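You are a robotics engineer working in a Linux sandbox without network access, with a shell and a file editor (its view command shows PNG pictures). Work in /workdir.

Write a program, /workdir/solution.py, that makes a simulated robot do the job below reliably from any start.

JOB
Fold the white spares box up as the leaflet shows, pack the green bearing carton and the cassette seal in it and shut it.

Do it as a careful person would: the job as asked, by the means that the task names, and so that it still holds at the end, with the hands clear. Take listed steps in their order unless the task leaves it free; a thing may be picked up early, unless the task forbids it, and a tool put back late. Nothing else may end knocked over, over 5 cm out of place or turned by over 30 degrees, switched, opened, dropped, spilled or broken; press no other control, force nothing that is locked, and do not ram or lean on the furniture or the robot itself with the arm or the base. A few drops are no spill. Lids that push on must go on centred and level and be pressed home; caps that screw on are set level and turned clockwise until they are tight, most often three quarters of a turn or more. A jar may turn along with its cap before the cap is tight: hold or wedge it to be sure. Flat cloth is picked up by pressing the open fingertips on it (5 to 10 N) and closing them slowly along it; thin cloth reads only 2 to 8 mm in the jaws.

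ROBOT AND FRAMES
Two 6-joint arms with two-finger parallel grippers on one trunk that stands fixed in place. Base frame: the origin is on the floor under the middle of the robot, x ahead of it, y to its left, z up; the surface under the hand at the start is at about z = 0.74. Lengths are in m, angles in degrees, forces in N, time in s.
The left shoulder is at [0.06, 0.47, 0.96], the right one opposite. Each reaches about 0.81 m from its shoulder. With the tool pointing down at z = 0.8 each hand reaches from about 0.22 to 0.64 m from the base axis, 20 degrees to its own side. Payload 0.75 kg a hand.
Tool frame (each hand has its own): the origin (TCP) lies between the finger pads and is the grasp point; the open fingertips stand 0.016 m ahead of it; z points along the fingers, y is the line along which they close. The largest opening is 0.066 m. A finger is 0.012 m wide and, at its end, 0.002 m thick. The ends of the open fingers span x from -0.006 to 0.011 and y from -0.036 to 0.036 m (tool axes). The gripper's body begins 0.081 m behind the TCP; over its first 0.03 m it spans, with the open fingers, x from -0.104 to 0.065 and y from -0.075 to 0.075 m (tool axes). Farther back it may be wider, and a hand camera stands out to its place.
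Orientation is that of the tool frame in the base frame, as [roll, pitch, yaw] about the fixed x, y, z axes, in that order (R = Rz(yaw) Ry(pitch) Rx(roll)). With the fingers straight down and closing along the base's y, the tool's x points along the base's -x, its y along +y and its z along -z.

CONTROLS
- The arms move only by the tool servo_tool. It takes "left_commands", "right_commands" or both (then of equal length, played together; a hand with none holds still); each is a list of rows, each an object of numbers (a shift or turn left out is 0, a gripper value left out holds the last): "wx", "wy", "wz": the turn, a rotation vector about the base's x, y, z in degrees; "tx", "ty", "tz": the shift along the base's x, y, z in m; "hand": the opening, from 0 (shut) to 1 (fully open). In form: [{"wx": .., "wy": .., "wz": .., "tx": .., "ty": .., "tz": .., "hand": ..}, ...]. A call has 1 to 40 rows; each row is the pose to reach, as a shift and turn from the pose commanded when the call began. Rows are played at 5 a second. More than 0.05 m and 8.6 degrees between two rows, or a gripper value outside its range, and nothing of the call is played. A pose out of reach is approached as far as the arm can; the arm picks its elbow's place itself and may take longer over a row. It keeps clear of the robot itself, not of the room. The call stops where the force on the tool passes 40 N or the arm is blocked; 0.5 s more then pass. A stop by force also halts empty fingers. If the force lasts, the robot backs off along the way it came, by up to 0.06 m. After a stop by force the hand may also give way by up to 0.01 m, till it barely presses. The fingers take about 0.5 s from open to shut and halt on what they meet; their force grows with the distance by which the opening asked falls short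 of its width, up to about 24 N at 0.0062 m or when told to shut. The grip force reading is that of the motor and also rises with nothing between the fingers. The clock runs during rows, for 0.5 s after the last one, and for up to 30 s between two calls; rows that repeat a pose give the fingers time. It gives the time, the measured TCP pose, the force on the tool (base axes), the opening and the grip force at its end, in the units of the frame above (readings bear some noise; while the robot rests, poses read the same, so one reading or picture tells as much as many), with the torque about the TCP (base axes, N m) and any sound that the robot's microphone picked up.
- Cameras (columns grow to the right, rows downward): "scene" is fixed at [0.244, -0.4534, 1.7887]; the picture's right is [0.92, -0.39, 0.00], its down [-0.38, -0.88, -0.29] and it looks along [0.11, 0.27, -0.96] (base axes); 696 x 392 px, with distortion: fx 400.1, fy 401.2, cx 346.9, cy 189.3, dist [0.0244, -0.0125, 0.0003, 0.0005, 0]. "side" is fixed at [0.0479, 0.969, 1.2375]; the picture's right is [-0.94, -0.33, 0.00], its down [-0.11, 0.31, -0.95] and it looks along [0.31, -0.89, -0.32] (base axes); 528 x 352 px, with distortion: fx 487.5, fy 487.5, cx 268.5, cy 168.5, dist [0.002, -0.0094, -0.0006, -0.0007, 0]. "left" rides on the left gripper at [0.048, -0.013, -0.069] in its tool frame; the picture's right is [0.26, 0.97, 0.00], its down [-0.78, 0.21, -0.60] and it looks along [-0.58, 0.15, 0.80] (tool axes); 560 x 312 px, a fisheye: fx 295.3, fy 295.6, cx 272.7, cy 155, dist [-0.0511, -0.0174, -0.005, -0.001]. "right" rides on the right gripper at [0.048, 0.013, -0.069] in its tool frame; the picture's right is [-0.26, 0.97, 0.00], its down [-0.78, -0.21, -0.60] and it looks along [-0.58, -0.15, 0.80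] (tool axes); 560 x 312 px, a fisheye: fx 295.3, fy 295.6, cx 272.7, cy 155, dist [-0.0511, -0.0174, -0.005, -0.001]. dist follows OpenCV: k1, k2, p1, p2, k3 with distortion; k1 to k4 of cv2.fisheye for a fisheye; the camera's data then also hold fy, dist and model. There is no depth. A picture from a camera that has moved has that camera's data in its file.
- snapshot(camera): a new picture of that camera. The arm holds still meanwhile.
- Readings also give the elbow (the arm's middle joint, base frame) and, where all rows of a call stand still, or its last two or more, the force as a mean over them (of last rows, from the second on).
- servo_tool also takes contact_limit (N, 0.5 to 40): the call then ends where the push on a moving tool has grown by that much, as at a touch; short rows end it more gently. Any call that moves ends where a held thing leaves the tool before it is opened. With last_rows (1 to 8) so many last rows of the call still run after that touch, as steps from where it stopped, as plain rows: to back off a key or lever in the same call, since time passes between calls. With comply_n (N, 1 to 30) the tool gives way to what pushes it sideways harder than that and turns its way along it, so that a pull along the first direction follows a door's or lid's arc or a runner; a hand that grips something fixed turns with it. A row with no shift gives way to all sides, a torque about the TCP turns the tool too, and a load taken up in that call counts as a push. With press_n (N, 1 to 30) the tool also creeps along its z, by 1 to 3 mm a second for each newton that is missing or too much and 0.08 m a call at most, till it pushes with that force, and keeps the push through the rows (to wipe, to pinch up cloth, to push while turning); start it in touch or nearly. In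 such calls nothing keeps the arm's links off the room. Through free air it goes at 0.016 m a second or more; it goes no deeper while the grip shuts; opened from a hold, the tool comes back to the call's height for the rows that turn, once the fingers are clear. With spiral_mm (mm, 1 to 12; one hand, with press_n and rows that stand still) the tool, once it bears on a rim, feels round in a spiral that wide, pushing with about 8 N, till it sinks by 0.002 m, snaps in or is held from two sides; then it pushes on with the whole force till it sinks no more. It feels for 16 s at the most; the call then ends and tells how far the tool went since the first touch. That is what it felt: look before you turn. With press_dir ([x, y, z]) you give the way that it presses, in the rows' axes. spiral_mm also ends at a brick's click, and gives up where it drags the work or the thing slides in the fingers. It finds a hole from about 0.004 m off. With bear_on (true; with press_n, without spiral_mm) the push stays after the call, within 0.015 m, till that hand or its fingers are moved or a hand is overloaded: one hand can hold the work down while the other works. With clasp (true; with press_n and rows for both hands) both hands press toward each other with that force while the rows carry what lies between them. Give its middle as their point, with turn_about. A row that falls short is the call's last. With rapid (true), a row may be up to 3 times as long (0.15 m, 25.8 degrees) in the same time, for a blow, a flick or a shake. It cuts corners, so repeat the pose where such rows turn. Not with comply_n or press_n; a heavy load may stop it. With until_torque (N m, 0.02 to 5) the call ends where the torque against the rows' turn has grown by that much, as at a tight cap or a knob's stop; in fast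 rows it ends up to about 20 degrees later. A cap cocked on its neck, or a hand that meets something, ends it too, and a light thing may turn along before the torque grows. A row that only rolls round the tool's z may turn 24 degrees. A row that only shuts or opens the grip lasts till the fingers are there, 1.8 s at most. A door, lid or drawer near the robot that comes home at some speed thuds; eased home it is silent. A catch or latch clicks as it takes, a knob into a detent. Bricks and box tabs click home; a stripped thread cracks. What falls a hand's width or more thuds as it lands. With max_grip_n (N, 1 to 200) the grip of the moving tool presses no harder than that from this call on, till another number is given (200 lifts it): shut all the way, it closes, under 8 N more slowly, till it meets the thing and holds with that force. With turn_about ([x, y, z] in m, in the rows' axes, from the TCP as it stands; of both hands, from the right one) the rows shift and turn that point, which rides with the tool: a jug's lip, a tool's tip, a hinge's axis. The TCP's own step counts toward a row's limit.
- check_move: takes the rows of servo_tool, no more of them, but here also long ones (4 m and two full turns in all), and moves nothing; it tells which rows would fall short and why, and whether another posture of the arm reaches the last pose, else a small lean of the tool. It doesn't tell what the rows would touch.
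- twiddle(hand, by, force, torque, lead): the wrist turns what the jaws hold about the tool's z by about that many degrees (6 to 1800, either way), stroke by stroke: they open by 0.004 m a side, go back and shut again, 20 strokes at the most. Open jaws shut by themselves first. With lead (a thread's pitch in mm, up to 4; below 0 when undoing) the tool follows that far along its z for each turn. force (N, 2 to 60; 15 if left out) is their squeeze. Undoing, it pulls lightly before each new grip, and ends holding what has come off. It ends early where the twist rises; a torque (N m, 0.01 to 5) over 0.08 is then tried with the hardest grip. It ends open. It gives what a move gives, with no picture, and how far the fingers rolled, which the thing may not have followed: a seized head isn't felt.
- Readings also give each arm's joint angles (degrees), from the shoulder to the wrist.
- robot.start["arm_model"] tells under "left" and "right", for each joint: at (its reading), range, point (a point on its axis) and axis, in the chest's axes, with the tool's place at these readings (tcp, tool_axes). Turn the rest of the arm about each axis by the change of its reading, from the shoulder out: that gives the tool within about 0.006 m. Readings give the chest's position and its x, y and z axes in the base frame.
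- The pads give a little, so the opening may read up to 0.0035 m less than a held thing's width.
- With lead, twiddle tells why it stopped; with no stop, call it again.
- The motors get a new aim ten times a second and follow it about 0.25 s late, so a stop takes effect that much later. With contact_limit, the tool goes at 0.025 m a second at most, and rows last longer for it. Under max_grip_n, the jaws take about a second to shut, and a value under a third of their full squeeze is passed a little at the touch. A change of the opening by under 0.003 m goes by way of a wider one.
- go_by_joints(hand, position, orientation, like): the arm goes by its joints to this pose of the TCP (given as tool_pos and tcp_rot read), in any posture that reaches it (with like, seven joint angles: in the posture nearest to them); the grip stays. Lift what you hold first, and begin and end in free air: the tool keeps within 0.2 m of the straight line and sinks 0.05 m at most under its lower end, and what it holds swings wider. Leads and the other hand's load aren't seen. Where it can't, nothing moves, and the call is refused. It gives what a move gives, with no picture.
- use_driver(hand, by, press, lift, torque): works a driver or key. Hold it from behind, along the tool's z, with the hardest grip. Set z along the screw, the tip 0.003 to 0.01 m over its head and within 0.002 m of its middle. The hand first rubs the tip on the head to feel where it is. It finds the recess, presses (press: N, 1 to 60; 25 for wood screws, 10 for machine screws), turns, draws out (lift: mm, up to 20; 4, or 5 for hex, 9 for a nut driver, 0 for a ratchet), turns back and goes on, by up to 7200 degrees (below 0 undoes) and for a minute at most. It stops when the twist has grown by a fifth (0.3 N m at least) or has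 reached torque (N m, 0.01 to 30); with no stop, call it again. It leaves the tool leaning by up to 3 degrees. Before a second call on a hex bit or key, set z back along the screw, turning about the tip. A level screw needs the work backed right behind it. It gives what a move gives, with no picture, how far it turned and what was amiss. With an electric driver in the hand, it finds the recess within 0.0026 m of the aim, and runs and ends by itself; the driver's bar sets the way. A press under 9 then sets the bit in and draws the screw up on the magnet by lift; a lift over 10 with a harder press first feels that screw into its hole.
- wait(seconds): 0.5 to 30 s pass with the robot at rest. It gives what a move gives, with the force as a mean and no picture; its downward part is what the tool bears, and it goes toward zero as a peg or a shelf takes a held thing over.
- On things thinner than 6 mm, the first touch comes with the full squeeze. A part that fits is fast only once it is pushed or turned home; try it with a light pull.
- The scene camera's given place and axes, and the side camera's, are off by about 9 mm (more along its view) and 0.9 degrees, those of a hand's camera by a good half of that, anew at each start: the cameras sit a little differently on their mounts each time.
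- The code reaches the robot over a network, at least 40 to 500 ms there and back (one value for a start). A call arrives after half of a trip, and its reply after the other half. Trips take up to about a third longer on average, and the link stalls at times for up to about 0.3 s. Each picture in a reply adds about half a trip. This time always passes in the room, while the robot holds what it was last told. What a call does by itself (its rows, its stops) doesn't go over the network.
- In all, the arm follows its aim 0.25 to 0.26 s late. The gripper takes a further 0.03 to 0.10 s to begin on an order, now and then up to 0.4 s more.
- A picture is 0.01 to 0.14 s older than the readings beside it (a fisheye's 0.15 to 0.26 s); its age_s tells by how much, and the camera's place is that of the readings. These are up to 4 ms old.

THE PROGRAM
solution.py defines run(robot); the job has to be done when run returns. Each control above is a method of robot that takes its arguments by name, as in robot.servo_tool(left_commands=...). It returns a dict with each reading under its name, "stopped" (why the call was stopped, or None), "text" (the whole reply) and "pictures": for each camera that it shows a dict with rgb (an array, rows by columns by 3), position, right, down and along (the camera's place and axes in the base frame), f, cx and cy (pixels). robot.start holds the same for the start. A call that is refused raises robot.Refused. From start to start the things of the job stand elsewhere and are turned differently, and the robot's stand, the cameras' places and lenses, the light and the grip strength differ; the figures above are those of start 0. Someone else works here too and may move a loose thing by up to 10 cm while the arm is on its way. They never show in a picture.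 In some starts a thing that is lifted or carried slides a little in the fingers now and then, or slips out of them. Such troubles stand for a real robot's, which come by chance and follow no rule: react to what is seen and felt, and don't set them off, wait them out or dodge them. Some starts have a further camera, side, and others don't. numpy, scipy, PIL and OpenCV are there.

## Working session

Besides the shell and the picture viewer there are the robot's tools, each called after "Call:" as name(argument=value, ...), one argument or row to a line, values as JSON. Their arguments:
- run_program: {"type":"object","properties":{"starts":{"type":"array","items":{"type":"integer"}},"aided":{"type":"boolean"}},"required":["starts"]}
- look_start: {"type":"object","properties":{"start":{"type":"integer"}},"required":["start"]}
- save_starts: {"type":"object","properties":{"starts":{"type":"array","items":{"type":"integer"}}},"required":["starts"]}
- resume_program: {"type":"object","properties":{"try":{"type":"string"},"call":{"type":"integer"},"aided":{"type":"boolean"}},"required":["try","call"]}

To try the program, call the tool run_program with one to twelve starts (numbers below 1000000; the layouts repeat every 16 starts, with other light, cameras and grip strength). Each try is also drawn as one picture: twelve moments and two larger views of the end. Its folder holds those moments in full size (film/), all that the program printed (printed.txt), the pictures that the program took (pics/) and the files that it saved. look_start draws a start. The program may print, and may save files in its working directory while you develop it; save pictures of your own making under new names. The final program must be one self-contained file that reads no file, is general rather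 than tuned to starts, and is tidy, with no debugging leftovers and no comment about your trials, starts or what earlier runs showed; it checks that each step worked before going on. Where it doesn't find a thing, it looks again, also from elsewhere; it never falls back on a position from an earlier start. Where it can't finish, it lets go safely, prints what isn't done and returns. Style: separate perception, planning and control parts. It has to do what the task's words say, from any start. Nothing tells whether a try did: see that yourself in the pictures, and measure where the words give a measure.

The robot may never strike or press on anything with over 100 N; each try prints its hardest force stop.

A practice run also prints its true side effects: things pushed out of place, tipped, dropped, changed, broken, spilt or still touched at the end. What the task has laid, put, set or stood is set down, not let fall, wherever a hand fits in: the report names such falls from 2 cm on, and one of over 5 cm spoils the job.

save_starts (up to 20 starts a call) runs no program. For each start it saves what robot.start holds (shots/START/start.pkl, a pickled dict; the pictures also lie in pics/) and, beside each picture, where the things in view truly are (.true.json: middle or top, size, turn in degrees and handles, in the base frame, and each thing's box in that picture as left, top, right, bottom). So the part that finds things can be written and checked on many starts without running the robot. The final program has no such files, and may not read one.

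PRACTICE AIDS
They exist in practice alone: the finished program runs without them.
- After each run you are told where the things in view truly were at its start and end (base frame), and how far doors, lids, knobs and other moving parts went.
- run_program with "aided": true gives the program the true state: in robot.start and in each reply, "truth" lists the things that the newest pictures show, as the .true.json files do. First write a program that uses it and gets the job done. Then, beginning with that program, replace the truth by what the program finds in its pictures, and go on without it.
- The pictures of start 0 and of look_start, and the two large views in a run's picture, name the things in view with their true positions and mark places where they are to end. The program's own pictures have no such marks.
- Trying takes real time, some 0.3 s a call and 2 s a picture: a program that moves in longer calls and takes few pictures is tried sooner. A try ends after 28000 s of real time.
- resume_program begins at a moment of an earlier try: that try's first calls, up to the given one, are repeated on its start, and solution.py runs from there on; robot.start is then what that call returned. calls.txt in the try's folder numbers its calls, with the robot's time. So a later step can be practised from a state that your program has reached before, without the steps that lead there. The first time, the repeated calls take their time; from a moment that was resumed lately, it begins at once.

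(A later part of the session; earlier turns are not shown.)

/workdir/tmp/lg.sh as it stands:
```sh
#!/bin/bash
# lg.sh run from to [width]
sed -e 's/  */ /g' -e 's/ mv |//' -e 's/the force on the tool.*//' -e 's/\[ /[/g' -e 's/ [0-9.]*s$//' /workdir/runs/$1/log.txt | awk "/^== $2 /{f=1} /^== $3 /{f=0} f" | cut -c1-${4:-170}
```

```bash
cd /workdir; cat dev/e_plan.py
```

```text
# ======================================================================================
# Planning: postures, free paths, and the waypoints of each handgrip
# ======================================================================================

TOP = 1000 * CARD
FINGER_BALLS = np.array([0, 1, 2, 5, 6, 7])


def bearing_of(v):
    return np.degrees(np.arctan2(v[1], v[0]))


def swung(point, hinge, degrees):
    """A point turned about a hinge (pivot, axis)."""
    return hinge[0] + turn(hinge[1], degrees) @ (point - hinge[0])


def across(R, direction):
    """The line along which the fingers close, in the sense nearer to `direction`."""
    return R[:, 1] * np.sign(R[:, 1] @ direction)


def in_plane(bearing, flip):
    """Tool axes, in the blank's frame, for jaws that clamp the card and point along it."""
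    along = rot_z(bearing) @ EX
    return np.c_[np.cross(flip * EZ, along), flip * EZ, along]


def standing_on(spot, R, width=0.0):
    """The waypoint that puts the fingertips' lowest corner on a spot."""
    corners = np.array([(x, y, 0) for x in (-0.0048, 0.0048) for y in (-0.002, 0.002)]) @ R.T
    return Way(spot - corners[corners[:, 2] < corners[:, 2].min() + 3e-4].mean(0), R, width)


def in_free_air(ways):
    return [(way, {}) for way in ways]


class Planner:
    """Finds postures and paths with room to spare. The frame of work is the box's (mm, z up from the table)."""

    def __init__(self, arms, tracker):
        self.arms, self.tracker = arms, tracker
        self.furnish(None, [])

    def furnish(self, tray, low_things):
        """Set the blocks (middle, heading, half sizes) to keep out of: the robot's beam, the leaflet behind the
        work, the tote beyond the tray, and low things that may be passed closely."""
        far = max(0.65, self.tracker.table_edge + 0.37)
        left = 0.38 if tray is None else np.clip(0.027 + tray[0][1] + np.abs(rot_z(tray[1])[1]) @ tray[2], 0.33, 0.5)
        corners = np.array([[(-1, -1, 0), (0.185, 1, 0.88)], [(far + 0.01, -0.55, 0), (1, 0.1, 0.79)],
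                            [(far + 0.04, -0.55, 0), (1, 0.1, 0.88)], [(far + 0.07, -0.55, 0), (1, 0.1, 1.02)],
                            [(0.27, left, 0), (0.85, 0.85, 0.826)], [(0.29, left + 0.04, 0), (0.85, 0.85, 0.86)]])
        blocks = [((low + high) / 2, 0.0, (high - low) / 2) for low, high in corners] + low_things
        self.blocks = [np.array(column) for column in zip(*[(middle, rot_z(h), half) for middle, h, half in blocks])]
        self.leeway = 0.006 * (np.arange(len(blocks)) >= len(corners))
        self.work_limits = np.array([(self.tracker.table_edge + 0.01, -0.45), (far + 0.04, left + 0.03)])

    def at(self, x, y, z):
        box = self.tracker["box"]
        return np.array([box[0], box[1], TABLE_Z]) + self.axes() @ np.array([x, y, z]) / 1000

    def axes(self):
        return rot_z(self.tracker["box"][5])

    def local(self, point):
        return (point - self.at(0, 0, 0)) @ self.axes() * 1000

    def lean(self, yaw, tilt=0.0, toward=0.0, sideways=0.0):
        """Tool axes in the box's frame, rolled by `sideways` about the level line along `toward`."""
        return self.axes() @ turn(rot_z(toward) @ EX, sideways) @ pointing(yaw, tilt, toward)

    def hinge(self, crease):
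        """A point on a crease and the direction about which it folds."""
        R, t = self.tracker.frames()[crease]
        return R @ PANELS[crease].pivot + t, R @ PANELS[crease].axis

    def on_panel(self, name, x, y, **angles):
        """A point of a panel's outer face, given by its place on the blank."""
        face, t = self.tracker.frames(**angles)[name]
        return face @ [x / 1000, y / 1000, -CARD / 2] + t

    def away(self, hand, point):
        return bearing_of(point - self.arms[hand].kin.shoulder)

    def joints(self, hand, way):
        return self.tracker.joints_for(hand, way.tip, way.R)

    def balls(self, hand, q, width):
        """Balls (x, y, z, radius) that cover the hand and the forearm."""
        tcp, R = self.tracker.tool_pose(hand, q)
        elbow, wrist = self.arms[hand].kin.forward(q + self.tracker[hand + " joints"])[2][2:4]
        balls, u = hand_balls(hand, width), np.linspace(0, 1, 7)[:, None]
        return np.r_[np.c_[tcp + balls[:, :3] @ R.T, balls[:, 3]], np.c_[wrist + (elbow - wrist) * u, 0.04 + 0.02 * u]]

    def other_balls(self, hand, ways=()):
        """Balls that cover the other arm at these waypoints, or else where it is."""
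        other = HANDS[hand == "left"]
        postures = [(self.joints(other, way), way.width) for way in ways if way.tip is not None]
        return np.vstack([self.balls(other, q, width) for q, width in postures or [(self.arms[other].q, self.arms[other].width)]])

    def room(self, hand, q, width, other, frames, touching=False):
        """Least clearance (mm) or joint margin (degrees) of a posture. Touching fingers do not count."""
        margin = Kinematics.margin(q)
        if margin < 0:
            return margin - 50
        balls, (middles, turns, halves) = self.balls(hand, q, width), self.blocks
        gaps = [(np.linalg.norm(balls[:, None, :3] - other[:, :3], axis=2) - balls[:, 3:] - other[:, 3]).min() - 0.012]
        outside = np.abs(np.einsum("bki,kij->bkj", balls[:, None, :3] - middles, turns)) - halves
        gaps.append((np.linalg.norm(np.maximum(outside, 0), axis=2) - balls[:, 3:] + self.leeway).min())
        if touching:
            balls = np.delete(balls, FINGER_BALLS, 0)
        gaps.append((balls[:, 2] - balls[:, 3]).min() - TABLE_Z)
        for name, (R, t) in frames.items():
            spots = (balls[:, :3] - t) @ R
            beside = np.maximum((spots @ PANELS[name].normals.T - PANELS[name].limits).max(1), 0)
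            gaps.append((np.hypot(beside, spots[:, 2]) - balls[:, 3]).min() - CARD / 2)
        return min(margin, 1000 * min(gaps))

    def room_at(self, hand, way):
        return self.room(hand, self.joints(hand, way), way.width, self.other_balls(hand), self.tracker.frames())

    def choose(self, hand, options, others=(), touching=True):
        """Of options (cost, result, [(way, frames), ...]), the result of the one with most room for its cost."""
        other, best = self.other_balls(hand, others), (-np.inf, None, -np.inf)
        for cost, result, path in sorted(options, key=lambda option: option[0]):
            room, last = 12, None
            for way, frames in path:
                if room - cost <= best[0]:
                    break
                q = self.joints(hand, way)
                jump = last is not None and np.abs(q - last).max() > 150
                room, last = -99 if jump else min(room, self.room(hand, q, way.width, other, frames, touching)), q
            if room - cost > best[0]:
                best = (room - cost, result, room)
        self.least_room = best[2]
        if best[2] < (-6 if touching else 5):
            raise Setback(f"the {hand} hand finds no posture with enough room")
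        return best[1]

    def route(self, hand, goal):
        """Waypoints through free air to `goal`, along straight lines in the joints."""
        arm, other, frames = self.arms[hand], self.other_balls(hand), self.tracker.frames()
        width = max(arm.width, goal.width)
        start, end = arm.aim, self.joints(hand, goal)
        needed = [min(14, self.room(hand, q, width, other, frames) - 1) for q in (start, end)]

        def line(q0, q1):
            count = int(np.abs((q1 - q0) * [1, 1, 1, 0.4, 0.6, 0.3]).max() / 2.5) + 1
            return [q0 + (q1 - q0) * u for u in np.arange(1, count + 1) / count]

        def raised(q, height):
            tip, R = self.tracker.tip_pose(hand, q)
            return self.tracker.joints_for(hand, tip + height * EZ, R)

        def spare(q):
            need = min(14, *(n + 0.5 * np.abs(q - e)[:3].max() for n, e in zip(needed, (start, end))))
            return self.room(hand, q, width, other, frames) - need

        random, best = np.random.default_rng(0), (-np.inf, None)
        plans = [[]] + [[raised(start, h), raised(end, h)] for h in (0.03, 0.07, 0.12, 0.2)]
        for _ in range(80):
            middle = (start + end) / 2 + random.normal(0, [14, 10, 12, 15, 15, 15]) - [0, 14, 4, 0, 0, 0]
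            plans.append([raised(start, random.uniform(0, 0.08)), middle, raised(end, random.uniform(0, 0.08))])
        for corners in plans:
            corners = [start, *corners, end]
            path, least = [q for q0, q1 in zip(corners, corners[1:]) for q in line(q0, q1)], np.inf
            for q in path:
                least = min(least, spare(q))
                if least <= best[0]:
                    break
            best = max(best, (least, path), key=lambda entry: entry[0])
            if least >= 0:
                break
        if best[0] < -12:
            raise Setback(f"the {hand} hand finds no free path")
        return [Way(*self.tracker.tip_pose(hand, q), goal.width) for q in best[1]]

    def park(self, hand):
        s = 1 if hand == "left" else -1
        return Way(np.array([0.265, s * 0.55, 0.99]), pointing(-20 * s * (s < 0)), FULL_OPEN)

    def view(self, hand, target, distance, yaws, price=lambda sight: 8 * sight[2]):
        """A posture from which the hand's camera sees `target`, along the line of sight with the least price."""
        (place, axes), frames, options = camera_mount(hand), self.tracker.frames(), []
        sight = unit(axes @ [0, -0.2, 1])
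        for yaw, tilt in product(yaws, range(-24, 45, 6)):
            R = pointing(yaw, tilt, yaw)
            way = Way(target - R @ (sight * distance + place - EZ * TIP_AHEAD), R, FULL_OPEN)
            options.append((price(R @ sight), way, [(way, frames)]))
        return self.choose(hand, options, touching=False)

    def view_of(self, crease, unlike):
        """A posture of the right hand that shows how far a crease is folded, from none of the directions `unlike`."""
        frames = self.tracker.frames()
        R, t = frames[crease]
        corners = PANELS[crease].outline @ R.T + t
        target = corners.mean(0)

        def price(sight):
            rays = corners + 0.2 * (target - corners) - (target - 0.26 * sight)
            hidden = first_hit(frames, target - 0.26 * sight, unit(rays))[0] < np.linalg.norm(rays, axis=1) - 0.008
            return (8 * abs(abs(sight @ R[:, 2]) - 0.45) + 6 * abs(sight @ R @ PANELS[crease].axis) * (crease[-3:] != "ear") +
                    8 * hidden.mean() + 3 * sight[2] + 8 * sum(max(sight @ other - 0.7, 0) / 0.3 for other in unlike))

        return self.view("right", target, 0.26, range(-120, 181, 20), price)


class Handgrips(Planner):
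    """The waypoints of each handgrip. Each list begins in free air."""

    def station(self, work):
        """Where the box (x, y, heading) lies within the reach that a kind of work needs."""
        edge = self.tracker.table_edge
        late, x = max(0.0, edge - 0.29), max(0.345, edge + 0.062)
        return np.array({"sides": (0.43 + 0.6 * late, -0.235 + 0.3 * late, -18),
                         "ears": (0.405 + 0.25 * late, -0.245 - 0.2 * late, 80 * late),
                         "walls": (0.37 + 0.7 * late, -0.13 + 0.4 * late, 9),
                         "wings": (0.365 + 0.8 * late, -0.13 + 0.4 * late, -4),
                         "packing": (x, -0.135 + 0.5 * (x - 0.345), 20)}[work])

    def pin(self, hand, spots, force, others=(), states=()):
        """Shut fingers press down on one of the spots, the first ones by choice."""
        states, options = states or [self.tracker.frames()], []
        for (number, spot), tilt, yaw in product(enumerate(spots), (0, 12, 22, 30, 37, 43), range(-120, 121, 30)):
            point = self.at(*spot)
            away = self.away(hand, point)
            overhanging = point[0] < self.tracker.table_edge + 0.015
            for swerve in (0, -25, 25, -50, 50) if tilt else (0,):
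                way = standing_on(point, pointing(away + yaw, tilt, away + swerve))
                options.append((20 * overhanging + number + tilt / 15 + abs(yaw) / 150 + abs(swerve) / 60, way, [(way, state) for state in states]))
        way = self.choose(hand, options, others)
        return [way.by(0.02 * EZ), way, Way(push=-force * EZ)]

    def drag(self, hand, goal):
        """A fingertip on the flat blank goes along as it slides to `goal`."""
        start, options = self.tracker.x[PLACE], []
        spots = [(-30, 180), (-75, 180), (-75, 128), (30, 180)] if hand == "left" else [(0, -125), (-60, -125), (-60, -220)]
        for (number, spot), first, last in product(enumerate(spots), range(0, 45, 7), range(0, 45, 7)):
            points = [np.array([x, y, TABLE_Z + CARD]) + rot_z(yaw) @ [*spot, 0] / 1000 for x, y, yaw in np.linspace(start, goal, 7)]
            away = self.away(hand, points[3])
            ways = [standing_on(point, pointing(away, tilt, away)) for point, tilt in zip(points, np.linspace(first, last, 7))]
            options.append((2 * number + first / 15 + abs(last - first) / 7, ways, in_free_air(ways[::3])))
        ways = self.choose(hand, options, [self.park(HANDS[hand == "left"])])
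        for before, way in zip(ways, ways[1:]):
            way.push = 3.5 * unit(way.tip - before.tip + 1e-9) - 8 * EZ
        return [ways[0].by(0.02 * EZ), *ways]

    def side_grip(self, spots, places, others=()):
        """The right hand grips a side wall at one of the spots (side, y) and takes the box through `places`
        (x, y, heading, lift)."""
        frames, options = self.tracker.frames(), []
        for (number, (s, along)), yaw, roll in product(enumerate(spots), (90, -90), (0, -12, 12, -24, 24)):
            axes = self.axes().T @ self.lean(yaw, 3, 90 + 90 * s, roll)
            ways = [Way(np.array([x, y, TABLE_Z + lift]) + rot_z(heading) @ [s * 0.0975, along / 1000, 0.02], rot_z(heading) @ axes, 0.0)
                    for x, y, heading, lift in places]
            astride = ways[0].by(0.004 * s * self.axes()[:, 0], width=0.036)
            options.append((number + abs(roll) / 5, [astride.by(0.05 * EZ), astride, *ways], [(astride, frames), (ways[-1], {})]))
        return self.choose("right", options, others)

    def tipped(self, side, degrees):
        """The blank when it is tipped up about a side that stays on the table."""
        (pivot, axis), (R, t) = self.hinge(side), self.tracker.box_frame()
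        return panel_frames({side: degrees}, turn(-axis, degrees) @ R, swung(t, (pivot, -axis), degrees))

    def tip_up(self, side, hand, along, angle):
        """One open finger takes the blank by the edge opposite `side` and tips it up. That edge is either raised, and
        the finger goes under it, or it is flat, and the finger holds it by pressing against it."""
        s, (pivot, axis) = 1 if side == "far" else -1, self.hinge(side)
        inward, angles, options = s * self.axes()[:, 0], np.linspace(0, angle, 8), []
        R, t = self.tracker.frames()["near" if s > 0 else "far"]
        edge = R @ [-s * 0.1465, along / 1000, 0] + t
< truncated lines 273-284 >
...ard, push=None)
        return [outside.by(0.02 * EZ), outside, *ways]

    def side_fold(self, side, most):
        """The jaws close on a side as its edge comes up, and then lean over with it until it is folded to `most`."""
        bearing, rest, options = 0 if side == "far" else 180, self.tracker.angle(side), []
        out, depth = self.axes() @ rot_z(bearing) @ EX, np.clip(50 * np.sin(rest * RAD) - 2.5, 8, 15)

        def edge(along, angle):
            return self.at(0, along, 1.4 + 50 * np.sin(angle * RAD)) + (96.5 + 50 * np.cos(angle * RAD)) * out / 1000

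        stages = [(angle, 0) for angle in np.linspace(min(rest, 80), 88, 8)] + [(a, a - 88) for a in np.linspace(94, most, 7)]
        for yaw, roll, along in product((90, -90), range(-30, 31, 10), (0, -40, 40)):
            upright = self.lean(bearing + yaw, 0, bearing, roll)
            ways = [Way(edge(along, rest) + depth / 1000 * upright[:, 2] - 0.024 * across(upright, out), upright, FULL_OPEN, -3 * EZ)]
            for (angle, tilt), squeeze in zip(stages, [0, 3] + [7] * 13):
                R, width = self.lean(bearing + yaw, tilt, bearing, roll), depth / np.tan((angle - tilt) * RAD) + 1
                ways.append(Way(edge(along, angle) + (depth * R[:, 2] - width / 2 * across(R, out)) / 1000, R,
                                np.clip(width - squeeze, 0, 66) / 1000))
            options.append((abs(roll) / 3 + abs(along) / 40, ways, in_free_air(ways[i] for i in (0, 8, 10, 12, 14, 15))))
        ways = self.choose("right", options)
        return [ways[0].by((0.03 + depth / 1000) * EZ, push=None), ways[0].by(push=None), *ways]

    def ear_fold(self, ear, most, others=()):
        """The jaws clamp an ear from above and turn it about its crease, while they keep its side wall upright."""
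        side, rest, options = PANELS[ear].parent, self.tracker.angle(ear), []
        s, e = 1 if side == "far" else -1, 1 if "front" in ear else -1
        stages = [{}] + [{side: 88, ear: angle} for angle in (*np.linspace(rest + 4, most, 12), *(most - np.array([20, 40, 58])))]
        states = [self.tracker.frames(**stage)[ear] for stage in stages]
        for flip, lean in product((1, -1), (0, -8, 8, -16, 16)):
            axes = in_plane(90 + 90 * s - s * e * lean, flip)
            ways = [Way(face @ [s * 0.122, e * (0.145 + lean / 8000), 0] + t, face @ axes, 0.0) for face, t in states]
            astride = ways[0].by(width=0.03)
            options.append((abs(lean + 8 * (e < 0)) / 4, [astride, *ways], in_free_air([astride, *ways[:13:3]])))
        astride, grip, *ways = self.choose("right", options, others)
        ways[11].pause = 4
        return [astride.by(0.04 * EZ), astride, grip.by(width=0.01, pause=0.3), grip.by(pause=0.5), *ways]

    def front_raise(self, others=()):
        """The left hand's lower finger goes under the front's lifted edge and swings the front wall up."""
        hinge, angles, options = self.hinge("front"), np.array([4, 15, 30, 45, 60, 75, 85, 95]), []
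        for along, toward, tilt, yaw in product((-20, -80), (-90, -75, -60, -45), (40, 44), (90, -90)):
            R = self.lean(toward + yaw, tilt, toward)
            ways = [Way(swung(self.at(along, 190, 0), hinge, angle) + across(R, EZ) * width / 2, R, width)
                    for angle, width in zip(angles, np.linspace(FULL_OPEN, 0.025, len(angles)))]
            ways.insert(0, ways[0].by(0.028 * self.axes()[:, 1]))
            options.append(((toward + 90) / 10 + (tilt - 40) / 4 + (along + 80) / 30, ways, in_free_air(ways[:2] + ways[-1:])))
        ways = self.choose("left", options, others)
        return [ways[0].by(0.02 * EZ), *ways]

    def roll(self, others=(), lever=39):
        """One left finger rolls the inner wall over and down, the other backs the front wall, and they close.

        A stage: the angles of front wall, rim and inner wall, the outer finger's gap, and the push in and down.
        """
        front, rim, inner = map(self.tracker.angle, ("front", "rim", "inner"))
        bent = np.linspace((87, rim + 6, inner + 10), (90, 30, 90), max(int((135 - rim - inner) / 16), 2))[:-1]
        stages = [(front - 8, rim, inner, None, 0, 0), (front + 3, rim + 2, inner + 2, None, 1, 0),
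                  (max(72, front + 4), rim + 5, inner + 5, None, 1.5, 2),
                  *[(*angles, None, max(4 * np.sin(sum(angles) * RAD), 0.5), 5) for angles in bent],
                  (90, 30, 90, 7, 0.5, 8), (90, 33, 102, 3, 1, 9), (90, 42, 110, -5, 3, 6), (90, 60, 110, -8, 3, 5),
                  (90, 80, 100, -10, 3, 5)]
        options = []
        for along, roll in product((-15, -30, -45), (0, 8, 16, 24)):
            ways = []
            for *angles, gap, inward, down in stages:
                face, t = panel_frames(dict(zip(("front", "rim", "inner"), angles)), t=EZ * CARD / 2)["inner"]
                if sum(angles) > 92:
                    tip = 1000 * (face @ [0, (158 + lever) / 1000, -CARD / 2] + t) + [0, 2 * max(np.sin(sum(angles) * RAD), 0), 0]
                else:
                    tip = 1000 * (face @ [0, 0.2055, -CARD / 2] + t) + [0, 2, lever - 47.5]
                tilt, width = 28, 60
                if gap is not None:
                    span = 103 + max(gap, 0) - tip[1]
                    tilt = np.clip(np.arctan2(tip[2] - 14, span) / RAD, 1, 28)
                    width = span / np.cos(tilt * RAD)
                R = self.lean(180, tilt, -90, roll)
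                ways.append(Way(self.at(along, *tip[1:]) + across(R, self.axes()[:, 1]) * width / 2000, R,
                                max(width + min(gap or 0, 0), 0) / 1000, self.axes() @ [0, -inward, -down]))
            options.append((abs(along + 45) / 5 + roll / 4, ways, in_free_air(ways[::-3] + ways[:1])))
        ways = self.choose("left", options, others)
        return [ways[0].by(0.04 * EZ), *ways]

    def lid_start(self):
        """A right fingertip presses against the flap's flat edge and takes the lid up by it."""
        inward, options = self.axes()[:, 1], []
        for yaw, roll in product((0, 180), (0, -8, 8)):
            ways = []
            for back, lid, tilt, force in ((0, 0, 12, 4), (1, 1, 12, 4), (3, 3, 16, 4), (5, 8, 22, 3.5), (7, 16, 30, 3), (8, 24, 36, 3)):
                face, t = self.tracker.frames(back=back, lid=lid, flap=lid / 8)["flap"]
                R = self.lean(yaw, tilt, 90, roll)
                ways.append(Way(face @ [0, -0.387, -CARD / 2] + t + FULL_OPEN / 2 * across(R, inward), R, FULL_OPEN, force * face[:, 1]))
            options.append((abs(roll) / 3, ways, in_free_air(ways[::5])))
        ways = self.choose("right", options)
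        outside = ways[0].by(-0.009 * inward, push=None)
        return [outside.by(0.02 * EZ), outside, *ways]

    def back_raise(self):
        """The right jaws take the raised flap and swing lid and back wall up."""
        inward, options = self.axes()[:, 1], []
        rest = [self.tracker.angle(name) for name in ("back", "lid", "flap")]
        course = [(8, 15, 2), (17, 15, 4), (27, 15, 5), *[(back, 15, 0) for back in (40, 53, 66, 79, 91)]]
        for yaw, roll, last in product((0, 180), (0, -8, 8), (42, 34, 26)):
            ways = []
            for back, lid, flap in [rest, *[stage for stage in course if sum(stage) > sum(rest)], (91, last, 0)]:
                face, t = self.tracker.frames(back=back, lid=lid, flap=flap)["flap"]
                tilt = min(90 - back - lid - flap, 43)
                R, width = self.lean(yaw, tilt, 90, roll), 0.05 * (90 - back - lid - flap - tilt) / 30
                ways.append(Way(face @ [0, -0.387, 0] + t + 0.028 * R[:, 2] + width / 2 * across(R, inward), R, min(width, FULL_OPEN)))
            options.append((abs(roll) / 3 + (42 - last) / 4, ways, in_free_air(ways[::-3] + ways[:1])))
        ways = self.choose("right", options)
        below = ways[0].by(-0.008 * EZ, width=FULL_OPEN)
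        return [below.by(-0.045 * (ways[0].R[:, 2] if sum(rest) > 35 else inward)), below, *ways, Way(pause=5), *ways[:-6:-1]]

    def lead(self, crease, grips, courses):
        """The right jaws grip a panel of the standing lid and lead it along one of the courses.

        A grip: cost, place on the blank, bearing. A course lists stages: the angles of back wall, lid and the panel,
        the pull along the lid, and a time to hold.
        """
        rest, options = [*(self.tracker.angle(name) for name in ("back", "lid", crease)), 0, 0], []
        for (cost, spot, bearing), flip, (extra, course) in product(grips, (1, -1), enumerate(courses)):
            axes, stages, ways = in_plane(bearing, flip), np.array([rest, *course], float), []
            for first, last in zip(stages, stages[1:]):
                for back, lid, angle, pull, _ in np.linspace(first, last, 5)[len(ways) > 0:]:
                    frames = self.tracker.frames(**{"back": back, "lid": lid, crease: angle})
                    face, t = frames[crease]
                    ways.append(Way(face @ [*spot, 0] / 1000 + t, face @ axes, 0.0, -pull * frames["lid"][0][:, 1]))
                ways[-1].pause = last[4]
            outside = ways[0].by(-0.055 * ways[0].R[:, 2], width=0.036)
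            options.append((cost + extra, [outside, *ways], in_free_air([outside, *ways[::2]])))
        outside, grip, *ways = self.choose("right", options)
        return [outside, grip.by(width=0.036), grip.by(pause=0.5), *ways]

    def wing_fold(self, wing, most):
        s, rest = 1 if "far" in wing else -1, self.tracker.angle(wing)
        grips = [(abs(lean - 28) / 2, (s * (122 - lean / 5), -307), 90 + s * lean) for lean in (20, 28)]
        return self.lead(wing, grips, [[(back, lid, max(rest, 30), 1, 0), (back, lid, most, 2, 10), (back, lid, 90, 0, 0)]
                                       for back, lid in ((50, 25), (60, 28), (68, 35), (42, 18))])

    def flap_fold(self):
        grips = [(abs(x) / 30 + abs(lean) / 5, (x, -359), 90 + lean) for x in (0, -30, 30) for lean in (0, -15, 15)]
        return self.lead("flap", grips, [[(45, 25, 30, 1, 0), (back, 18, 98, 4, 5), (50, 22, 56, 2, 0), (91, 17, back + 4, 4, 6),
                                          (52, 25, 54, 0, 0)] for back in (40, 36, 32, 28, 24)])

    def packing(self, item, spots):
        """The left hand takes an item from above, carries it low, and sets it down level on one of the spots."""
        frames, foot, options = self.tracker.frames(), np.array([*item.place[:2], item.FOOT]), []
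        away = self.away("left", foot)
        bearings = away + (wrap(item.place[2] + np.arange(0, 360, 90) - away) if item.square else np.arange(-45, 46, 15))
        for tilt, bearing, (number, spot), swerve in product((8, 16, 23, 29, 35, 40), bearings[np.abs(bearings - away) < 91],
                                                             enumerate(spots), (0, 15, 30, 45)):
            ends = [(foot, bearing), (self.at(*spot, TOP), self.tracker["box"][5] - 90 + swerve)]
            ways = []
            for u in np.linspace(0, 1, 9):
                point, toward = (a + (b - a) * u for a, b in zip(*ends))
                R, beside = pointing(toward, tilt, toward), (np.abs(self.local(point)[:2]) - 100).max()
                lift = np.interp(beside, (65, 115), (0.066, 0.03))
                ways.append(standing_on(point + 0.003 * (EZ + R[:, 2] * [1, 1, 0]) + lift * EZ, R))
                if u in (0, 1):
                    ways.insert(len(ways) * int(u), ways[-1].by(-lift * EZ, width=FULL_OPEN))
            cost = tilt / 10 + abs(bearing - away) / 40 + number / 2 + swerve / 15
            options.append((cost, ways, [(ways[i], frames) for i in (-1, 0, 5, -2)]))
        ways = self.choose("left", options)
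        return [ways[0].by(0.045 * EZ), *ways]

    def straddle(self, first, second, yaw, roll):
        """The waypoint that puts the fingertips on two points of a plane across the lid's crease."""
        _, y, z = (second - first) @ self.axes() * np.sign((second - first) @ self.axes()[:, 1])
        return Way((first + second) / 2, self.lean(yaw, np.arctan2(z, y) / RAD, 90, roll), np.linalg.norm(second - first))

    def lid_swing(self, others=()):
        """The right hand swings the lid over and ends with one finger on it and the other behind the back wall."""
        back, lid, options = self.tracker.angle("back"), self.tracker.angle("lid"), []
        stages = [(back - 6, lid - 4, 0.066), *[(b, lid + (b - back) / 3, 0.066) for b in np.linspace(back, 90, 6)],
                  (90, max(54, lid), 0.06), (90, max(57, lid), 0.052)]
        for x, yaw, roll in product((0, -25, 25), (0, 180), (0, -10, 10)):
            ways = []
            for b, l, width in stages:
                tip = self.on_panel("lid", x, -190, back=b, lid=l) + 0.002 * EZ
                ways.append(self.straddle(tip - width * self.axes() @ unit([0, 1, 1.05]), tip, yaw, roll))
                ways[-1].push = self.axes() @ [0, 1, -1] * np.interp(b, (min(back, 89), 90), (0, 1))
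            options.append((abs(x) / 15 + abs(roll) / 4, ways, in_free_air(ways[::4])))
        ways = self.choose("right", options, others)
        return [ways[0].by(-0.02 * self.axes()[:, 1]), *ways]

    def front_stop(self, others):
        """A left finger stands before the front wall, so that the box cannot slide."""
        options, states = [], [self.tracker.frames(back=91, lid=lid) for lid in (50, 57)]
        for x, yaw, roll in product((0, -25, -50), (0, 180), (0, 12, 24)):
            way = self.straddle(self.at(x, 105, 42), self.at(x, 160, 18), yaw, roll)
            options.append((abs(x) / 15 + roll / 6, way, [(way, frames) for frames in states]))
        way = self.choose("left", options, others)
        return [way.by(self.axes() @ [0, 0.012, 0.02]), way]

    def tuck(self):
        """One left finger brings the lid down while the other bends the flap in behind the front wall."""
        rest, options = self.tracker.angle("flap"), []
        stages = [(self.tracker.angle("lid"), rest - 10), (67, rest + 5), (70, 78), (73, 100), (77, 101), (81, 96)]
        for x, yaw, roll in product((0, -20, -40), (0, 180), (0, 10, -10, 20, -20)):
            ways = []
            for lid, flap in stages:
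                upper, lower = (self.on_panel(name, x, y, back=90, lid=lid, flap=flap) for name, y in (("lid", -313), ("flap", -373)))
                upper[2] = max(upper[2] + 0.002, lower[2] + 0.015)
                ways.append(self.straddle(upper, lower, yaw, roll))
                ways[-1].push = self.axes() @ [0, -np.clip((flap - rest) / 14, 0, 3), -1]
            for lid, y, z in ((82, 103, 62), (84, 115, 52), (90, 115, 34)):
                ways.append(self.straddle(self.on_panel("lid", x, -313, back=90, lid=lid), self.at(x, y, z), yaw, roll))
                ways[-1].push = -2 * EZ
            options.append((abs(x) / 15 + abs(roll) / 4, ways, in_free_air(ways[::-2] + ways[:1])))
        ways = self.choose("left", options)
        return [ways[0].by(0.03 * EZ, width=FULL_OPEN, push=None), *ways]
```

```bash
cd /workdir; cat dev/d_control.py; cat tmp/st.py; cat tmp/s5.py
```

```text
# ======================================================================================
# Control: fingertip paths, with the joints' sag and friction made up for
# ======================================================================================

ROW_TIME = 0.2
SAG = np.array([0, 2.2, 1.8, 6.0, 2.5, 0])
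FRICTION = np.array([0.15, 0.0, 0.25, 0.1, 0.2, 0.15])
LOAD_FRICTION = np.array([0, 1.8, 1.1, 3.0, 2.0, 0])
STIFFNESS = np.array([43, 265, 227, 10, 37, 10])


class Way:
    """A waypoint: the point between the fingertips, the tool's axes, the opening and the force that
    the tips are to exert (None: as before), and the time to stay there."""

    def __init__(self, tip=None, R=None, width=None, push=None, pause=0.0):
        self.tip, self.R, self.width, self.push, self.pause = tip, R, width, push, pause

    def by(self, shift=0.0, **changed):
        return Way(**{**vars(self), "tip": self.tip + shift, **changed})


class Arm:
    """What one arm reads, what it is meant to do, and what it was told in order to do so."""

    def __init__(self, hand, start):
        self.hand = hand
        self.kin = Kinematics(start["arm_model"][hand], np.array(start["chest position"]))
        self.read(start)
        self.aim_width = self.width
        self.anchor()

    def read(self, reply):
        R = Rotation.from_euler("xyz", reply[self.hand + "_tcp_rot"], degrees=True).as_matrix()
        self.q = self.kin.inverse(np.array(reply[self.hand + "_tool_pos"]), R)
        self.width = reply[self.hand + "_width"]
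        self.force = np.array(reply[self.hand + "_force"])

    def anchor(self):
        """Take the measured posture as the aim."""
        self.aim, self.lag, self.push, self.adrift = self.q.copy(), np.zeros(6), np.zeros(3), True
        self.told = self.kin.forward(self.command_for(self.q, self.lag, self.push))[:2]

    def command_for(self, q, lag, push):
        levers = self.kin.levers(q)
        tcp, R, points, axes = self.kin.forward(q)
        bend = np.degrees(np.cross(axes, tcp + R[:, 2] * TIP_AHEAD - points) @ push / STIFFNESS)
        return q + bend - SAG * levers + lag * (FRICTION + LOAD_FRICTION * np.abs(levers))

    def learn(self, before):
        """After a move through free air, put what is left of the error down to the commanded pose."""
        error = self.q - self.aim
        if not self.adrift:
            stuck_short = (np.abs(self.q - before) < 0.1) & (error * self.lag > 0)
            error = np.where(stuck_short, 0, np.clip(0.8 * error, -0.6, 0.6))
        self.told, self.adrift = self.kin.forward(self.kin.inverse(*self.told) + error)[:2], False


class Motion:
    """Plays fingertip paths, given in the true frame that the tracker has worked out."""

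    def __init__(self, robot, arms, tracker):
        self.robot, self.arms, self.tracker = robot, arms, tracker
        self.reply, self.clicks = robot.start, 0

    def call(self, name, **arguments):
        self.reply = getattr(self.robot, name)(**arguments)
        self.clicks += self.reply["text"].count("click")
        if "left_tool_pos" in self.reply:
            for arm in self.arms.values():
                arm.read(self.reply)
        return self.reply

    def pose(self, hand):
        """Where the fingertips are."""
        return self.tracker.tip_pose(hand, self.arms[hand].q)

    def aim(self, hand):
        """Where the fingertips are meant to be."""
        return self.tracker.tip_pose(hand, self.arms[hand].aim)

    def rows_of(self, hand, ways, speed, spin, each=None):
        """Cut a path into steps of one row's time."""
        (tip, R), width, push, steps = self.aim(hand), self.arms[hand].aim_width, self.arms[hand].push, []
        for way in ways:
            shift = np.zeros(3) if way.tip is None else np.asarray(way.tip) - tip
            swing = np.zeros(3) if way.R is None else to_rotvec(way.R @ R.T)
            grow = 0 if way.width is None else way.width - width
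            load = np.zeros(3) if way.push is None else np.asarray(way.push) - push
            seconds = each or max(np.linalg.norm(shift) / speed, np.linalg.norm(swing) / spin,
                                  np.linalg.norm(load) / 15, 0.01)
            count = int(np.ceil(seconds / ROW_TIME))
            steps += [(tip + shift * u, from_rotvec(swing * u) @ R, width + grow * u, push + load * u)
                      for u in np.arange(1, count + 1) / count]
            steps += steps[-1:] * round(way.pause / ROW_TIME)
            tip, R, width, push = steps[-1]
        return steps

    def move(self, speed=0.12, spin=28, free=(), **paths):
        """Play the hands' paths together. Hands named in `free` end in free air, so their error is learnt."""
        self.play({hand: self.rows_of(hand, ways, speed, spin) for hand, ways in paths.items()}, free)

    def together(self, seconds, **paths):
        """Play paths of equally many waypoints in step with each other."""
        self.play({hand: self.rows_of(hand, ways, None, None, seconds / len(ways)) for hand, ways in paths.items()})

    def play(self, steps, free=()):
        count = max(map(len, steps.values()))
        plans, before = {}, {hand: self.arms[hand].q.copy() for hand in steps}
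        for hand, rows in steps.items():
            arm, plans[hand] = self.arms[hand], []
            lag, last = arm.lag, arm.q if hand in free else arm.aim
            for tip, R, width, push in rows + rows[-1:] * (count - len(rows)):
                q = self.tracker.joints_for(hand, tip, R)
                if arm.kin.margin(q) < -4:
                    raise Setback(f"the {hand} hand cannot reach {np.round(tip, 3)}")
                lag, last = np.clip(lag + (q - last) / 0.12, -1, 1), q
                plans[hand].append((q, lag, width, push, arm.kin.forward(arm.command_for(q, lag, push))[:2]))
        self.send(plans)
        for hand in free:
            self.arms[hand].learn(before[hand])

    def send(self, plans):
        """Send the planned rows, 40 a call, halving any step that is too long for one row."""
        hands, rows = list(plans), []
        last = {hand: self.arms[hand].told for hand in hands}
        for entries in zip(*plans.values()):
            entries = dict(zip(hands, entries))
            gaps = {h: (e[4][0] - last[h][0], to_rotvec(e[4][1] @ last[h][1].T)) for h, e in entries.items()}
            parts = int(max(max(np.linalg.norm(d) / 0.049, np.linalg.norm(w) / 8.4) for d, w in gaps.values())) + 1
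            rows += [{h: (*entries[h][:4], (last[h][0] + d * u, from_rotvec(w * u) @ last[h][1]))
                      for h, (d, w) in gaps.items()} for u in np.arange(1, parts + 1) / parts]
            last = {hand: entries[hand][4] for hand in hands}
        for first in range(0, len(rows), 40):
            batch, commands = rows[first:first + 40], {}
            for hand in hands:
                p0, R0 = self.arms[hand].told
                commands[hand + "_commands"] = [
                    dict(zip(("tx", "ty", "tz", "wx", "wy", "wz", "hand"),
                             map(float, (*(p - p0), *to_rotvec(R @ R0.T), np.clip(width / FULL_OPEN, 0, 1)))))
                    for _, _, width, _, (p, R) in (row[hand] for row in batch)]
            reply = self.call("servo_tool", **commands)
            for hand in hands:
                arm = self.arms[hand]
                arm.aim, arm.lag, arm.aim_width, arm.push, arm.told = batch[-1][hand]
            if reply["stopped"] or "out of reach" in reply["text"]:
                for arm in self.arms.values():
                    arm.anchor()
                raise Setback(reply["stopped"] or "a pose is out of reach")

    def ease(self, hand):
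        """Let friction hold a pressing arm without the motors straining against it."""
        arm = self.arms[hand]
        self.send({hand: [(arm.aim, 0 * arm.lag, arm.aim_width, arm.push,
                           arm.kin.forward(arm.command_for(arm.aim, 0 * arm.lag, arm.push))[:2])]})

    def settle(self, tolerance=0.0012, tries=4, **targets):
        """Correct hands in free air until their fingertips are at the target points."""
        for _ in range(tries):
            off = [hand for hand, tip in targets.items() if np.linalg.norm(self.pose(hand)[0] - tip) > tolerance]
            if not off:
                return
            self.move(free=off, **{hand: [Way(targets[hand])] for hand in off})

    def go(self, speed=0.15, tolerance=None, **paths):
        """Move through free air, and settle at the end if a tolerance is given."""
        self.move(speed=speed, spin=35, free=list(paths), **paths)
        if tolerance:
            self.settle(tolerance, **{hand: self.aim(hand)[0] for hand in paths})


import sys; sys.path.insert(0,'/workdir/dev')
from core import *
import pickle
st=pickle.load(open('/workdir/shots/11/start.pkl','rb'))
class R: start=st
c=Job(R); tr,plan=c.tracker,c.plan
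def put(h,w): a=c.arms[h]; a.q=a.aim=plan.joints(h,w); a.width=w.width
def setup(place,edge=.26,**A):
    tr.reset(); tr.x[PLACE]=place; tr.table_edge=edge; plan.furnish(None,[])
    for k in CREASES: tr.expect(k,A.get(k.replace(' ','_'),{'far':88,'near':88,'front':90,'rim':80,'inner':99}.get(k,86 if 'ear' in k[-3:] and k!='near' else 0)),1)
    for h in HANDS: put(h,plan.park(h))
def room(f):
    try: r=f(); return round(plan.least_room),r
    except Setback: return round(plan.least_room),None
def held(f):
    a,w=room(f)
    if w is None: return a,
    b,p=room(lambda:plan.pin('left',[(-10,30,TOP),(-30,40,TOP),(-40,55,TOP)],16,w[::-3],[tr.frames(),tr.frames(back=91,lid=30)]))
    if p is None: return a,b
    put('left',p[1]); d,_=room(f); put('left',plan.park('left')); return a,b,d
from st import *
flat=dict(far=0,near=0,front=0,rim=0,inner=0,far_front_ear=0,far_back_ear=0,near_front_ear=0,near_back_ear=0)
for place in ((.43,-.235,-18),(.46,-.22,-18),(.385,-.235,-5),(.385,-.26,-5),(.40,-.26,-10),(.43,-.27,-18)):
  for along in (65,20):
    setup(place,**flat)
    a,p=room(lambda:plan.pin('left',[(-111,along+20,TOP),(-111,along,TOP)],19,states=[plan.tipped('near',0),plan.tipped('near',42)]))
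    if p: put('left',p[1])
    r,w=room(lambda:plan.tip_up('near','right',along,42))
    if w is None: print(place,along,a,r); continue
    R=plan.axes().T@w[2].R; q=plan.joints('right',w[2]); arm=c.arms['right']; inw=-plan.axes()[:,0]
    d=(arm.kin.forward(arm.command_for(q,np.zeros(6),inw))[0]-arm.kin.forward(arm.command_for(q,np.zeros(6),inw*0))[0])@plan.axes()*1e3
    print(place,along,a,r,'tilt',np.degrees(np.arcsin(-R[0,2])).round(),'roll',np.degrees(np.arcsin(R[1,2])).round(),q.round(),'mm/N',d.round(1))
```

```bash
cd /workdir; grep -h -i "click" runs/053_start*/log.txt runs/046*/log.txt | cut -c1-330 | head; tmp/lg.sh 053_start15 9 10 | head -50; cat dev/dbg.py | sed -n 95,166p
```

```text
== 9 roll the inner wall over until its tabs click: call 411 t=1200.40
   ! 527  ['heard: click, click']
Stopped: tries used. Not done: roll the inner wall over until its tabs click; crease the lid; raise the back wall; fold in the far wing; fold in the near wing; fold in the flap; pack the bearing carton; pack the cassette seal; shut the lid.
== 9 roll the inner wall over until its tabs click: call 370 t=948.00
Stopped: tries used. Not done: roll the inner wall over until its tabs click; crease the lid; raise the back wall; fold in the far wing; fold in the near wing; fold in the flap; pack the bearing carton; pack the cassette seal; shut the lid.
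== 9 roll the inner wall over until its tabs click: call 443 t=1068.20
Stopped: tries used. Not done: roll the inner wall over until its tabs click; crease the lid; raise the back wall; fold in the far wing; fold in the near wing; fold in the flap; pack the bearing carton; pack the cassette seal; shut the lid.
== 9 roll the inner wall over until its tabs click: call 383 t=939.00
   ! 424  ['heard: click, click']
Stopped: tries used. Not done: roll the inner wall over until its tabs click; crease the lid; raise the back wall; fold in the far wing; fold in the near wing; fold in the flap; pack the bearing carton; pack the cassette seal; shut the lid.
== 9 roll the inner wall over until its tabs click: call 383 t=939.00
 386 est s0.91/164 r0.88/51 box [404.2 -243.1 -0.1] err [7.2 2.9 0.9]
 388 r [98 -22 20] e[0.7 -2.2 0.4] F[7 4 -1] w2 far=86 ffe=84 fw=1 near=86 [402 -246 742 -1 0]
 389 r [67 105 20] e[2.2 -4.1 0.1] F[-10 -8 6] w2 [370 -134 741 8 0]
 390 r [97 -22 17] e[-0.3 -1.9 -3.2] F[-2 -3 2] w30 [370 -134 741 8 0]
 393 est s0.97/339 box [374.6 -130.7 8.8] err [4.6 3.3 0.8]
 396 est s0.96/276 r0.83/60 box [375. -130.6 8.7] err [5. 3.4 0.7]
 398 r [-18 -37 5] e[-0.5 -0.8 0.8] F[1 4 26] w0 [370 -134 741 8 0]
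 402 est s0.98/255 l0.67/60 box [375.1 -130.9 8.7] err [5.1 3.1 0.7]
 405 l [-18 98 11] e[-3.3 -0.6 -2.6] F[2 0 6] w8 far=88 ffe=90 front=90 inner=109 near=88 nfe=90 rim=71 [370 -135 741 8 0]
 pin right room -2 tilt 43 to 91 br 32 tip [85. 100. 60.] other:-2(b25) far:14(b3) (0.4s)
 409 est s0.96/148 r0.63/38 box [374.2 -133. 8.7] err [4.2 3. 0.7] rim=58~2.1T71 inner=121~2.1T109 ffe=81~1.2T90 near=82~0.8T88 nfe=82~1.1T90
 415 r [84 101 59] e[-1.1 1.1 -0.8] F[1 3 14] w0 [370 -136 742 8 0]
 417 r [83 99 59] e[-2.5 -0.9 -0.8] F[6 9 17] w0 [368 -138 741 8 0]
 418 r [82 98 59] e[-3.1 -1.4 -0.7] F[3 9 24] w0 [367 -138 741 7 0]
 419 r [82 98 59] e[-3.3 -1.6 -0.8] F[3 10 28] w0 [367 -138 741 7 0]
 420 r [82 98 59] e[-3.4 -1.7 -0.9] F[3 12 31] w0 [367 -138 741 7 0]
 421 l [-19 98 11] e[-5.6 -2.7 -2.7] F[-5 10 3] w8 [367 -138 741 7 0]
 422 l [-19 98 11] e[-5.6 -2.7 -2.6] F[-2 2 -1] w8 [366 -138 741 7 0]
 423 l [-19 98 11] e[-5.6 -2.7 -2.6] F[-1 2 -1] w8 [366 -138 742 7 0]
 ! 424 ['heard: click, click']
 424 l [-21 97 11] e[-6.8 -3.3 -3.1] F[-1 0 0] w9 inner=100 rim=81 [366 -139 741 7 0]
 425 l [-15 101 11] e[-1.6 0.4 -2.5] F[-7 12 1] w50 inner=98 [366 -139 741 7 0]
 429 est s0.95/355 box [370.2 -137.5 7.7] err [4.2 3.5 0.7] front=72~1.0(0.82) rim=12~7.0(0.82) inner=79~9.2(0.78)
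 432 est s0.94/291 r0.40/78 box [370.4 -137.5 7.7] err [4.4 3.5 0.7] front=73~0.8T90 rim=11~6.4T82 inner=78~8.1T97 ffe=81~1.9T90 nfe=82~2.2T90
 436 r [-20 -39 6] e[-2.4 -3. 1.1] F[-3 1 32] w0 [366 -140 741 7 0]
 440 est s0.99/234 l0.66/56 box [370.6 -137.3 7.7] err [4.6 2.7 0.7] front=73~0.7T90 rim=12~3.2T82 ffe=82~1.7T90 nfe=83~1.3T90
 442 l [-30 99 5] e[0.4 0.6 -9.1] F[-5 15 5] w8 [366 -140 741 7 0]
 446 est s0.98/142 r0.54/39 box [367.7 -140.5 8.2] err [4.7 2.5 0.2] rim=58~2.1T82 inner=121~2.1T98 ffe=82~1.8T90 nfe=83~1.4T90
 448 r [84 88 47] e[-1.8 -12.2 -12.6] F[1 1 3] w0 rim=82 [363 -144 742 8 0]
 450 r [77 79 33] e[-8.2 -21. -27. ] F[-1 1 3] w0 [363 -144 742 8 0]
 451 r [74 77 28] e[-11.6 -23.3 -32. ] F[2 3 5] w0 [363 -144 742 8 0]
 452 r [71 74 23] e[-14.2 -26.3 -36.6] F[0 2 9] w0 [363 -144 741 8 0]
 453 r [69 72 21] e[-16. -28. -38.8] F[0 2 9] w0 [363 -144 741 8 0]
 454 l [-29 99 5] e[-3.6 -2.5 -8.8] F[-1 4 4] w8 [363 -144 741 8 0]
 455 l [-29 99 5] e[-3.5 -2.7 -8.8] F[7 -9 6] w9 [363 -144 741 8 0]
 456 l [-29 99 5] e[-3.7 -2.7 -8.9] F[5 -8 7] w9 [363 -144 741 8 0]
 457 l [-32 97 5] e[-5.7 -4.4 -8.8] F[6 -10 6] w11 rim=80 [366 -144 741 7 0]
 458 l [-31 97 5] e[-5.5 -4.5 -8.8] F[1 -3 3] w11 [367 -145 741 8 0]
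 459 l [-32 98 5] e[-6.1 -3.7 -8.8] F[-6 12 2] w11 inner=99 [367 -144 741 8 0]
 460 l [-32 97 5] e[-6.3 -4.6 -8.9] F[4 -8 4] w12 [368 -144 741 8 0]
 461 l [-32 97 5] e[-6.1 -4.7 -8.7] F[0 0 3] w8 [368 -145 741 8 0]
 462 l [-33 97 5] e[-6.8 -4.3 -8.8] F[6 -11 6] w10 [368 -145 741 7 0]
 463 l [-32 97 6] e[-6.5 -4.4 -7.9] F[-6 11 1] w11 [370 -145 741 7 0]
 464 l [-33 97 6] e[-7. -4.6 -7.8] F[1 -5 0] w13 [371 -145 742 7 0]
 465 l [-26 102 8] e[-0.3 -0. -5.7] F[-4 10 2] w50 [371 -144 741 7 0]
 469 est s0.95/346 box [372. -144.7 6.5] err [5. 3.3 0.5] front=72~1.0(0.83) rim=15~7.1(0.82) inner=65~9.5(0.83)
 side_grip right room 5 tilt 3 to -180 br -90 tip [102. -20. 70.] far:5(b3) joints:18(b0) (0.0s)
 472 est s0.95/236 r0.94/108 box [372. -144.9 6.4] err [5. 3.1 0.4] front=72~0.8T90 rim=14~6.2T79 inner=67~8.3T100 ffe=82~2.0T90 nfe=83~2.5T90
 side_grip right room 6 tilt 3 to 180 br 90 tip [102. -20. 70.] far:6(b8) joints:17(b0) (0.0s)
    put('other',(np.linalg.norm(balls[:,None,:3]-other[:,:3],axis=2)-balls[:,3:]-other[:,3]).min(1)-.012)
    o=np.linalg.norm(np.maximum(np.abs(np.einsum("bki,kij->bkj",balls[:,None,:3]-middles,turns))-halves,0),axis=2)-balls[:,3:]+s.leeway
    for k in range(o.shape[1]): put(f'block{k}',o[:,k])
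    if touching: balls=balls.copy(); balls[FINGER_BALLS,3]=-1
    put('table',balls[:,2]-balls[:,3]-TABLE_Z)
    for name,(R,t) in frames.items():
        sp=(balls[:,:3]-t)@R; b=np.maximum((sp@PANELS[name].normals.T-PANELS[name].limits).max(1),0); put(name,np.hypot(b,sp[:,2])-balls[:,3]-CARD/2)
    return ' '.join(f'{k}:{v[0]*1e3:.0f}(b{v[1]})' for k,v in sorted(G.items(),key=lambda e:e[1])[:2])
_choose=Planner.choose
def _choose2(s,hand,options,others=(),touching=True):
    t=time.time(); who=traceback.extract_stack()[-2].name
    try: r=_choose(s,hand,options,others,touching)
    except Setback:
        print('        choose',who,hand,'failed',round(s.least_room))
        other=s.other_balls(hand,others)
        res=sorted(((min(rs:=[s.room(hand,s.joints(hand,w),w.width,other,f,touching) for w,f in p]),i,rs,p) for i,(_,_,p) in enumerate(options)),key=lambda e:-e[0])
        for _,i,rs,p in res[:2]:
            j=int(np.argmin(rs)); print('          option',i,np.round(rs),'worst q',s.joints(hand,p[j][0]).round(),'tip',s.local(p[j][0].tip).round(),why(s,hand,s.joints(hand,p[j][0]),p[j][0].width,other,p[j][1],touching))
        raise
    way=r if isinstance(r,Way) else r[0]; R=s.axes().T@way.R
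    d=f'{who} {hand} room {s.least_room:.0f} tilt {np.degrees(np.arccos(np.clip(-R[2,2],-1,1))):.0f} to {bearing_of(R[:,2]):.0f} br {bearing_of(-R[:,0]):.0f}'
    if d!=SHOWN.get(who) and (s.least_room<VERB[0]*6 or VERB[0]>1):
        other=s.other_balls(hand,others); p=[o[2] for o in options if o[1] is r][0]; w,f=min(p,key=lambda e:s.room(hand,s.joints(hand,e[0]),e[0].width,other,e[1],touching))
        print(f'        {d} tip {s.local(way.tip).round()} {why(s,hand,s.joints(hand,w),w.width,other,f,touching)} ({time.time()-t:.1f}s)')
    SHOWN[who]=d; return r
Planner.choose=_choose2
_find=Item.find
def _find2(s,cam,limits,within=np.inf):
    r=_find(s,cam,limits,within)
    if CUR:
        T=[t for t in things(CUR[0].motion.robot.pics.get(cam.name,{})) if s.name in t['name']]
        if cam.name!='scene' or not r or SHOWN.get(s.name) is None or np.abs(SHOWN[s.name]-s.place)[:2].max()>.004:
            print(f'{N():4d}    {s.name} by {cam.name}: {r} q{s.quality:.2f}',s.place,'true',(T[0]['centre'],T[0].get('yaw')) if T else '')
        SHOWN[s.name]=s.place
    return r
Item.find=_find2
_co=Job.carry_out
def _co2(s,step):
    k=[x.name for x in s.steps()].index(step.name)
    if 'time_s' not in s.motion.reply: s.motion.call('wait',seconds=0.5)
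    save(s,str(k)); TRIED[0]=0
    print(f'== {k} {step.name}: call {N()} t={s.motion.reply.get("time_s",0):.2f}'); _co(s,step)
    if k>=STOP[0]: raise GiveUp('asked to stop')
Job.carry_out=_co2; STOP=[99]
_att=Job.attempt; TRIED=[0]; TRIES=[99]
def _att2(s,action,doubts):
    _att(s,action,doubts); TRIED[0]+=bool(doubts)
    if TRIED[0]>=TRIES[0]: raise GiveUp('tries used')
Job.attempt=_att2
_print=print
def print(*a):
    if os.getcwd().endswith('/tmp') and 'workdir' in os.getcwd() or not CUR: return _print(*a)
    with open('log.txt','a') as f: _print(*a,file=f)
    if str(a[0]).startswith(('END','Stopped','GIVEUP','The box','setback')): _print(*(str(x)[:110] for x in a))
def which(robot,runs):
    t=robot.start.get('time_s',0); best=[]
    for run in runs.split():
        for d in glob.glob(f'/workdir/runs/{run}*'):
            for l in open(d+'/log.txt' if os.path.exists(d+'/log.txt') else d+'/printed.txt'):
                if l.startswith('== '): k=int(l.split()[1]); best.append((abs(float(l.split('t=')[-1])-t),f'{d}/ck_{k}.pkl',k))
    return min(best)[1:]
def auto(ck=None,stop=99,verb=1,steps=99,tries=99):
    def run(robot):
        STOP[0]=stop; VERB[0]=verb; TRIES[0]=tries
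        path,k=which(robot,ck) if isinstance(ck,str) else ck(robot) if ck else (None,0); c=begin(robot,path); print('from',path)
        if not ck: c.run()
        else:
            try:
                for step in c.steps()[k:k+steps]: c.carry_out(step)
            except GiveUp as e: print('GIVEUP',e)
        save(c,'end'); print('END call',N(),'t',c.motion.reply.get('time_s'),{short(k):round(c.tracker.angle(k)) for k in CREASES})
    return rungrep: runs/046*/log.txt: No such file or directory
```

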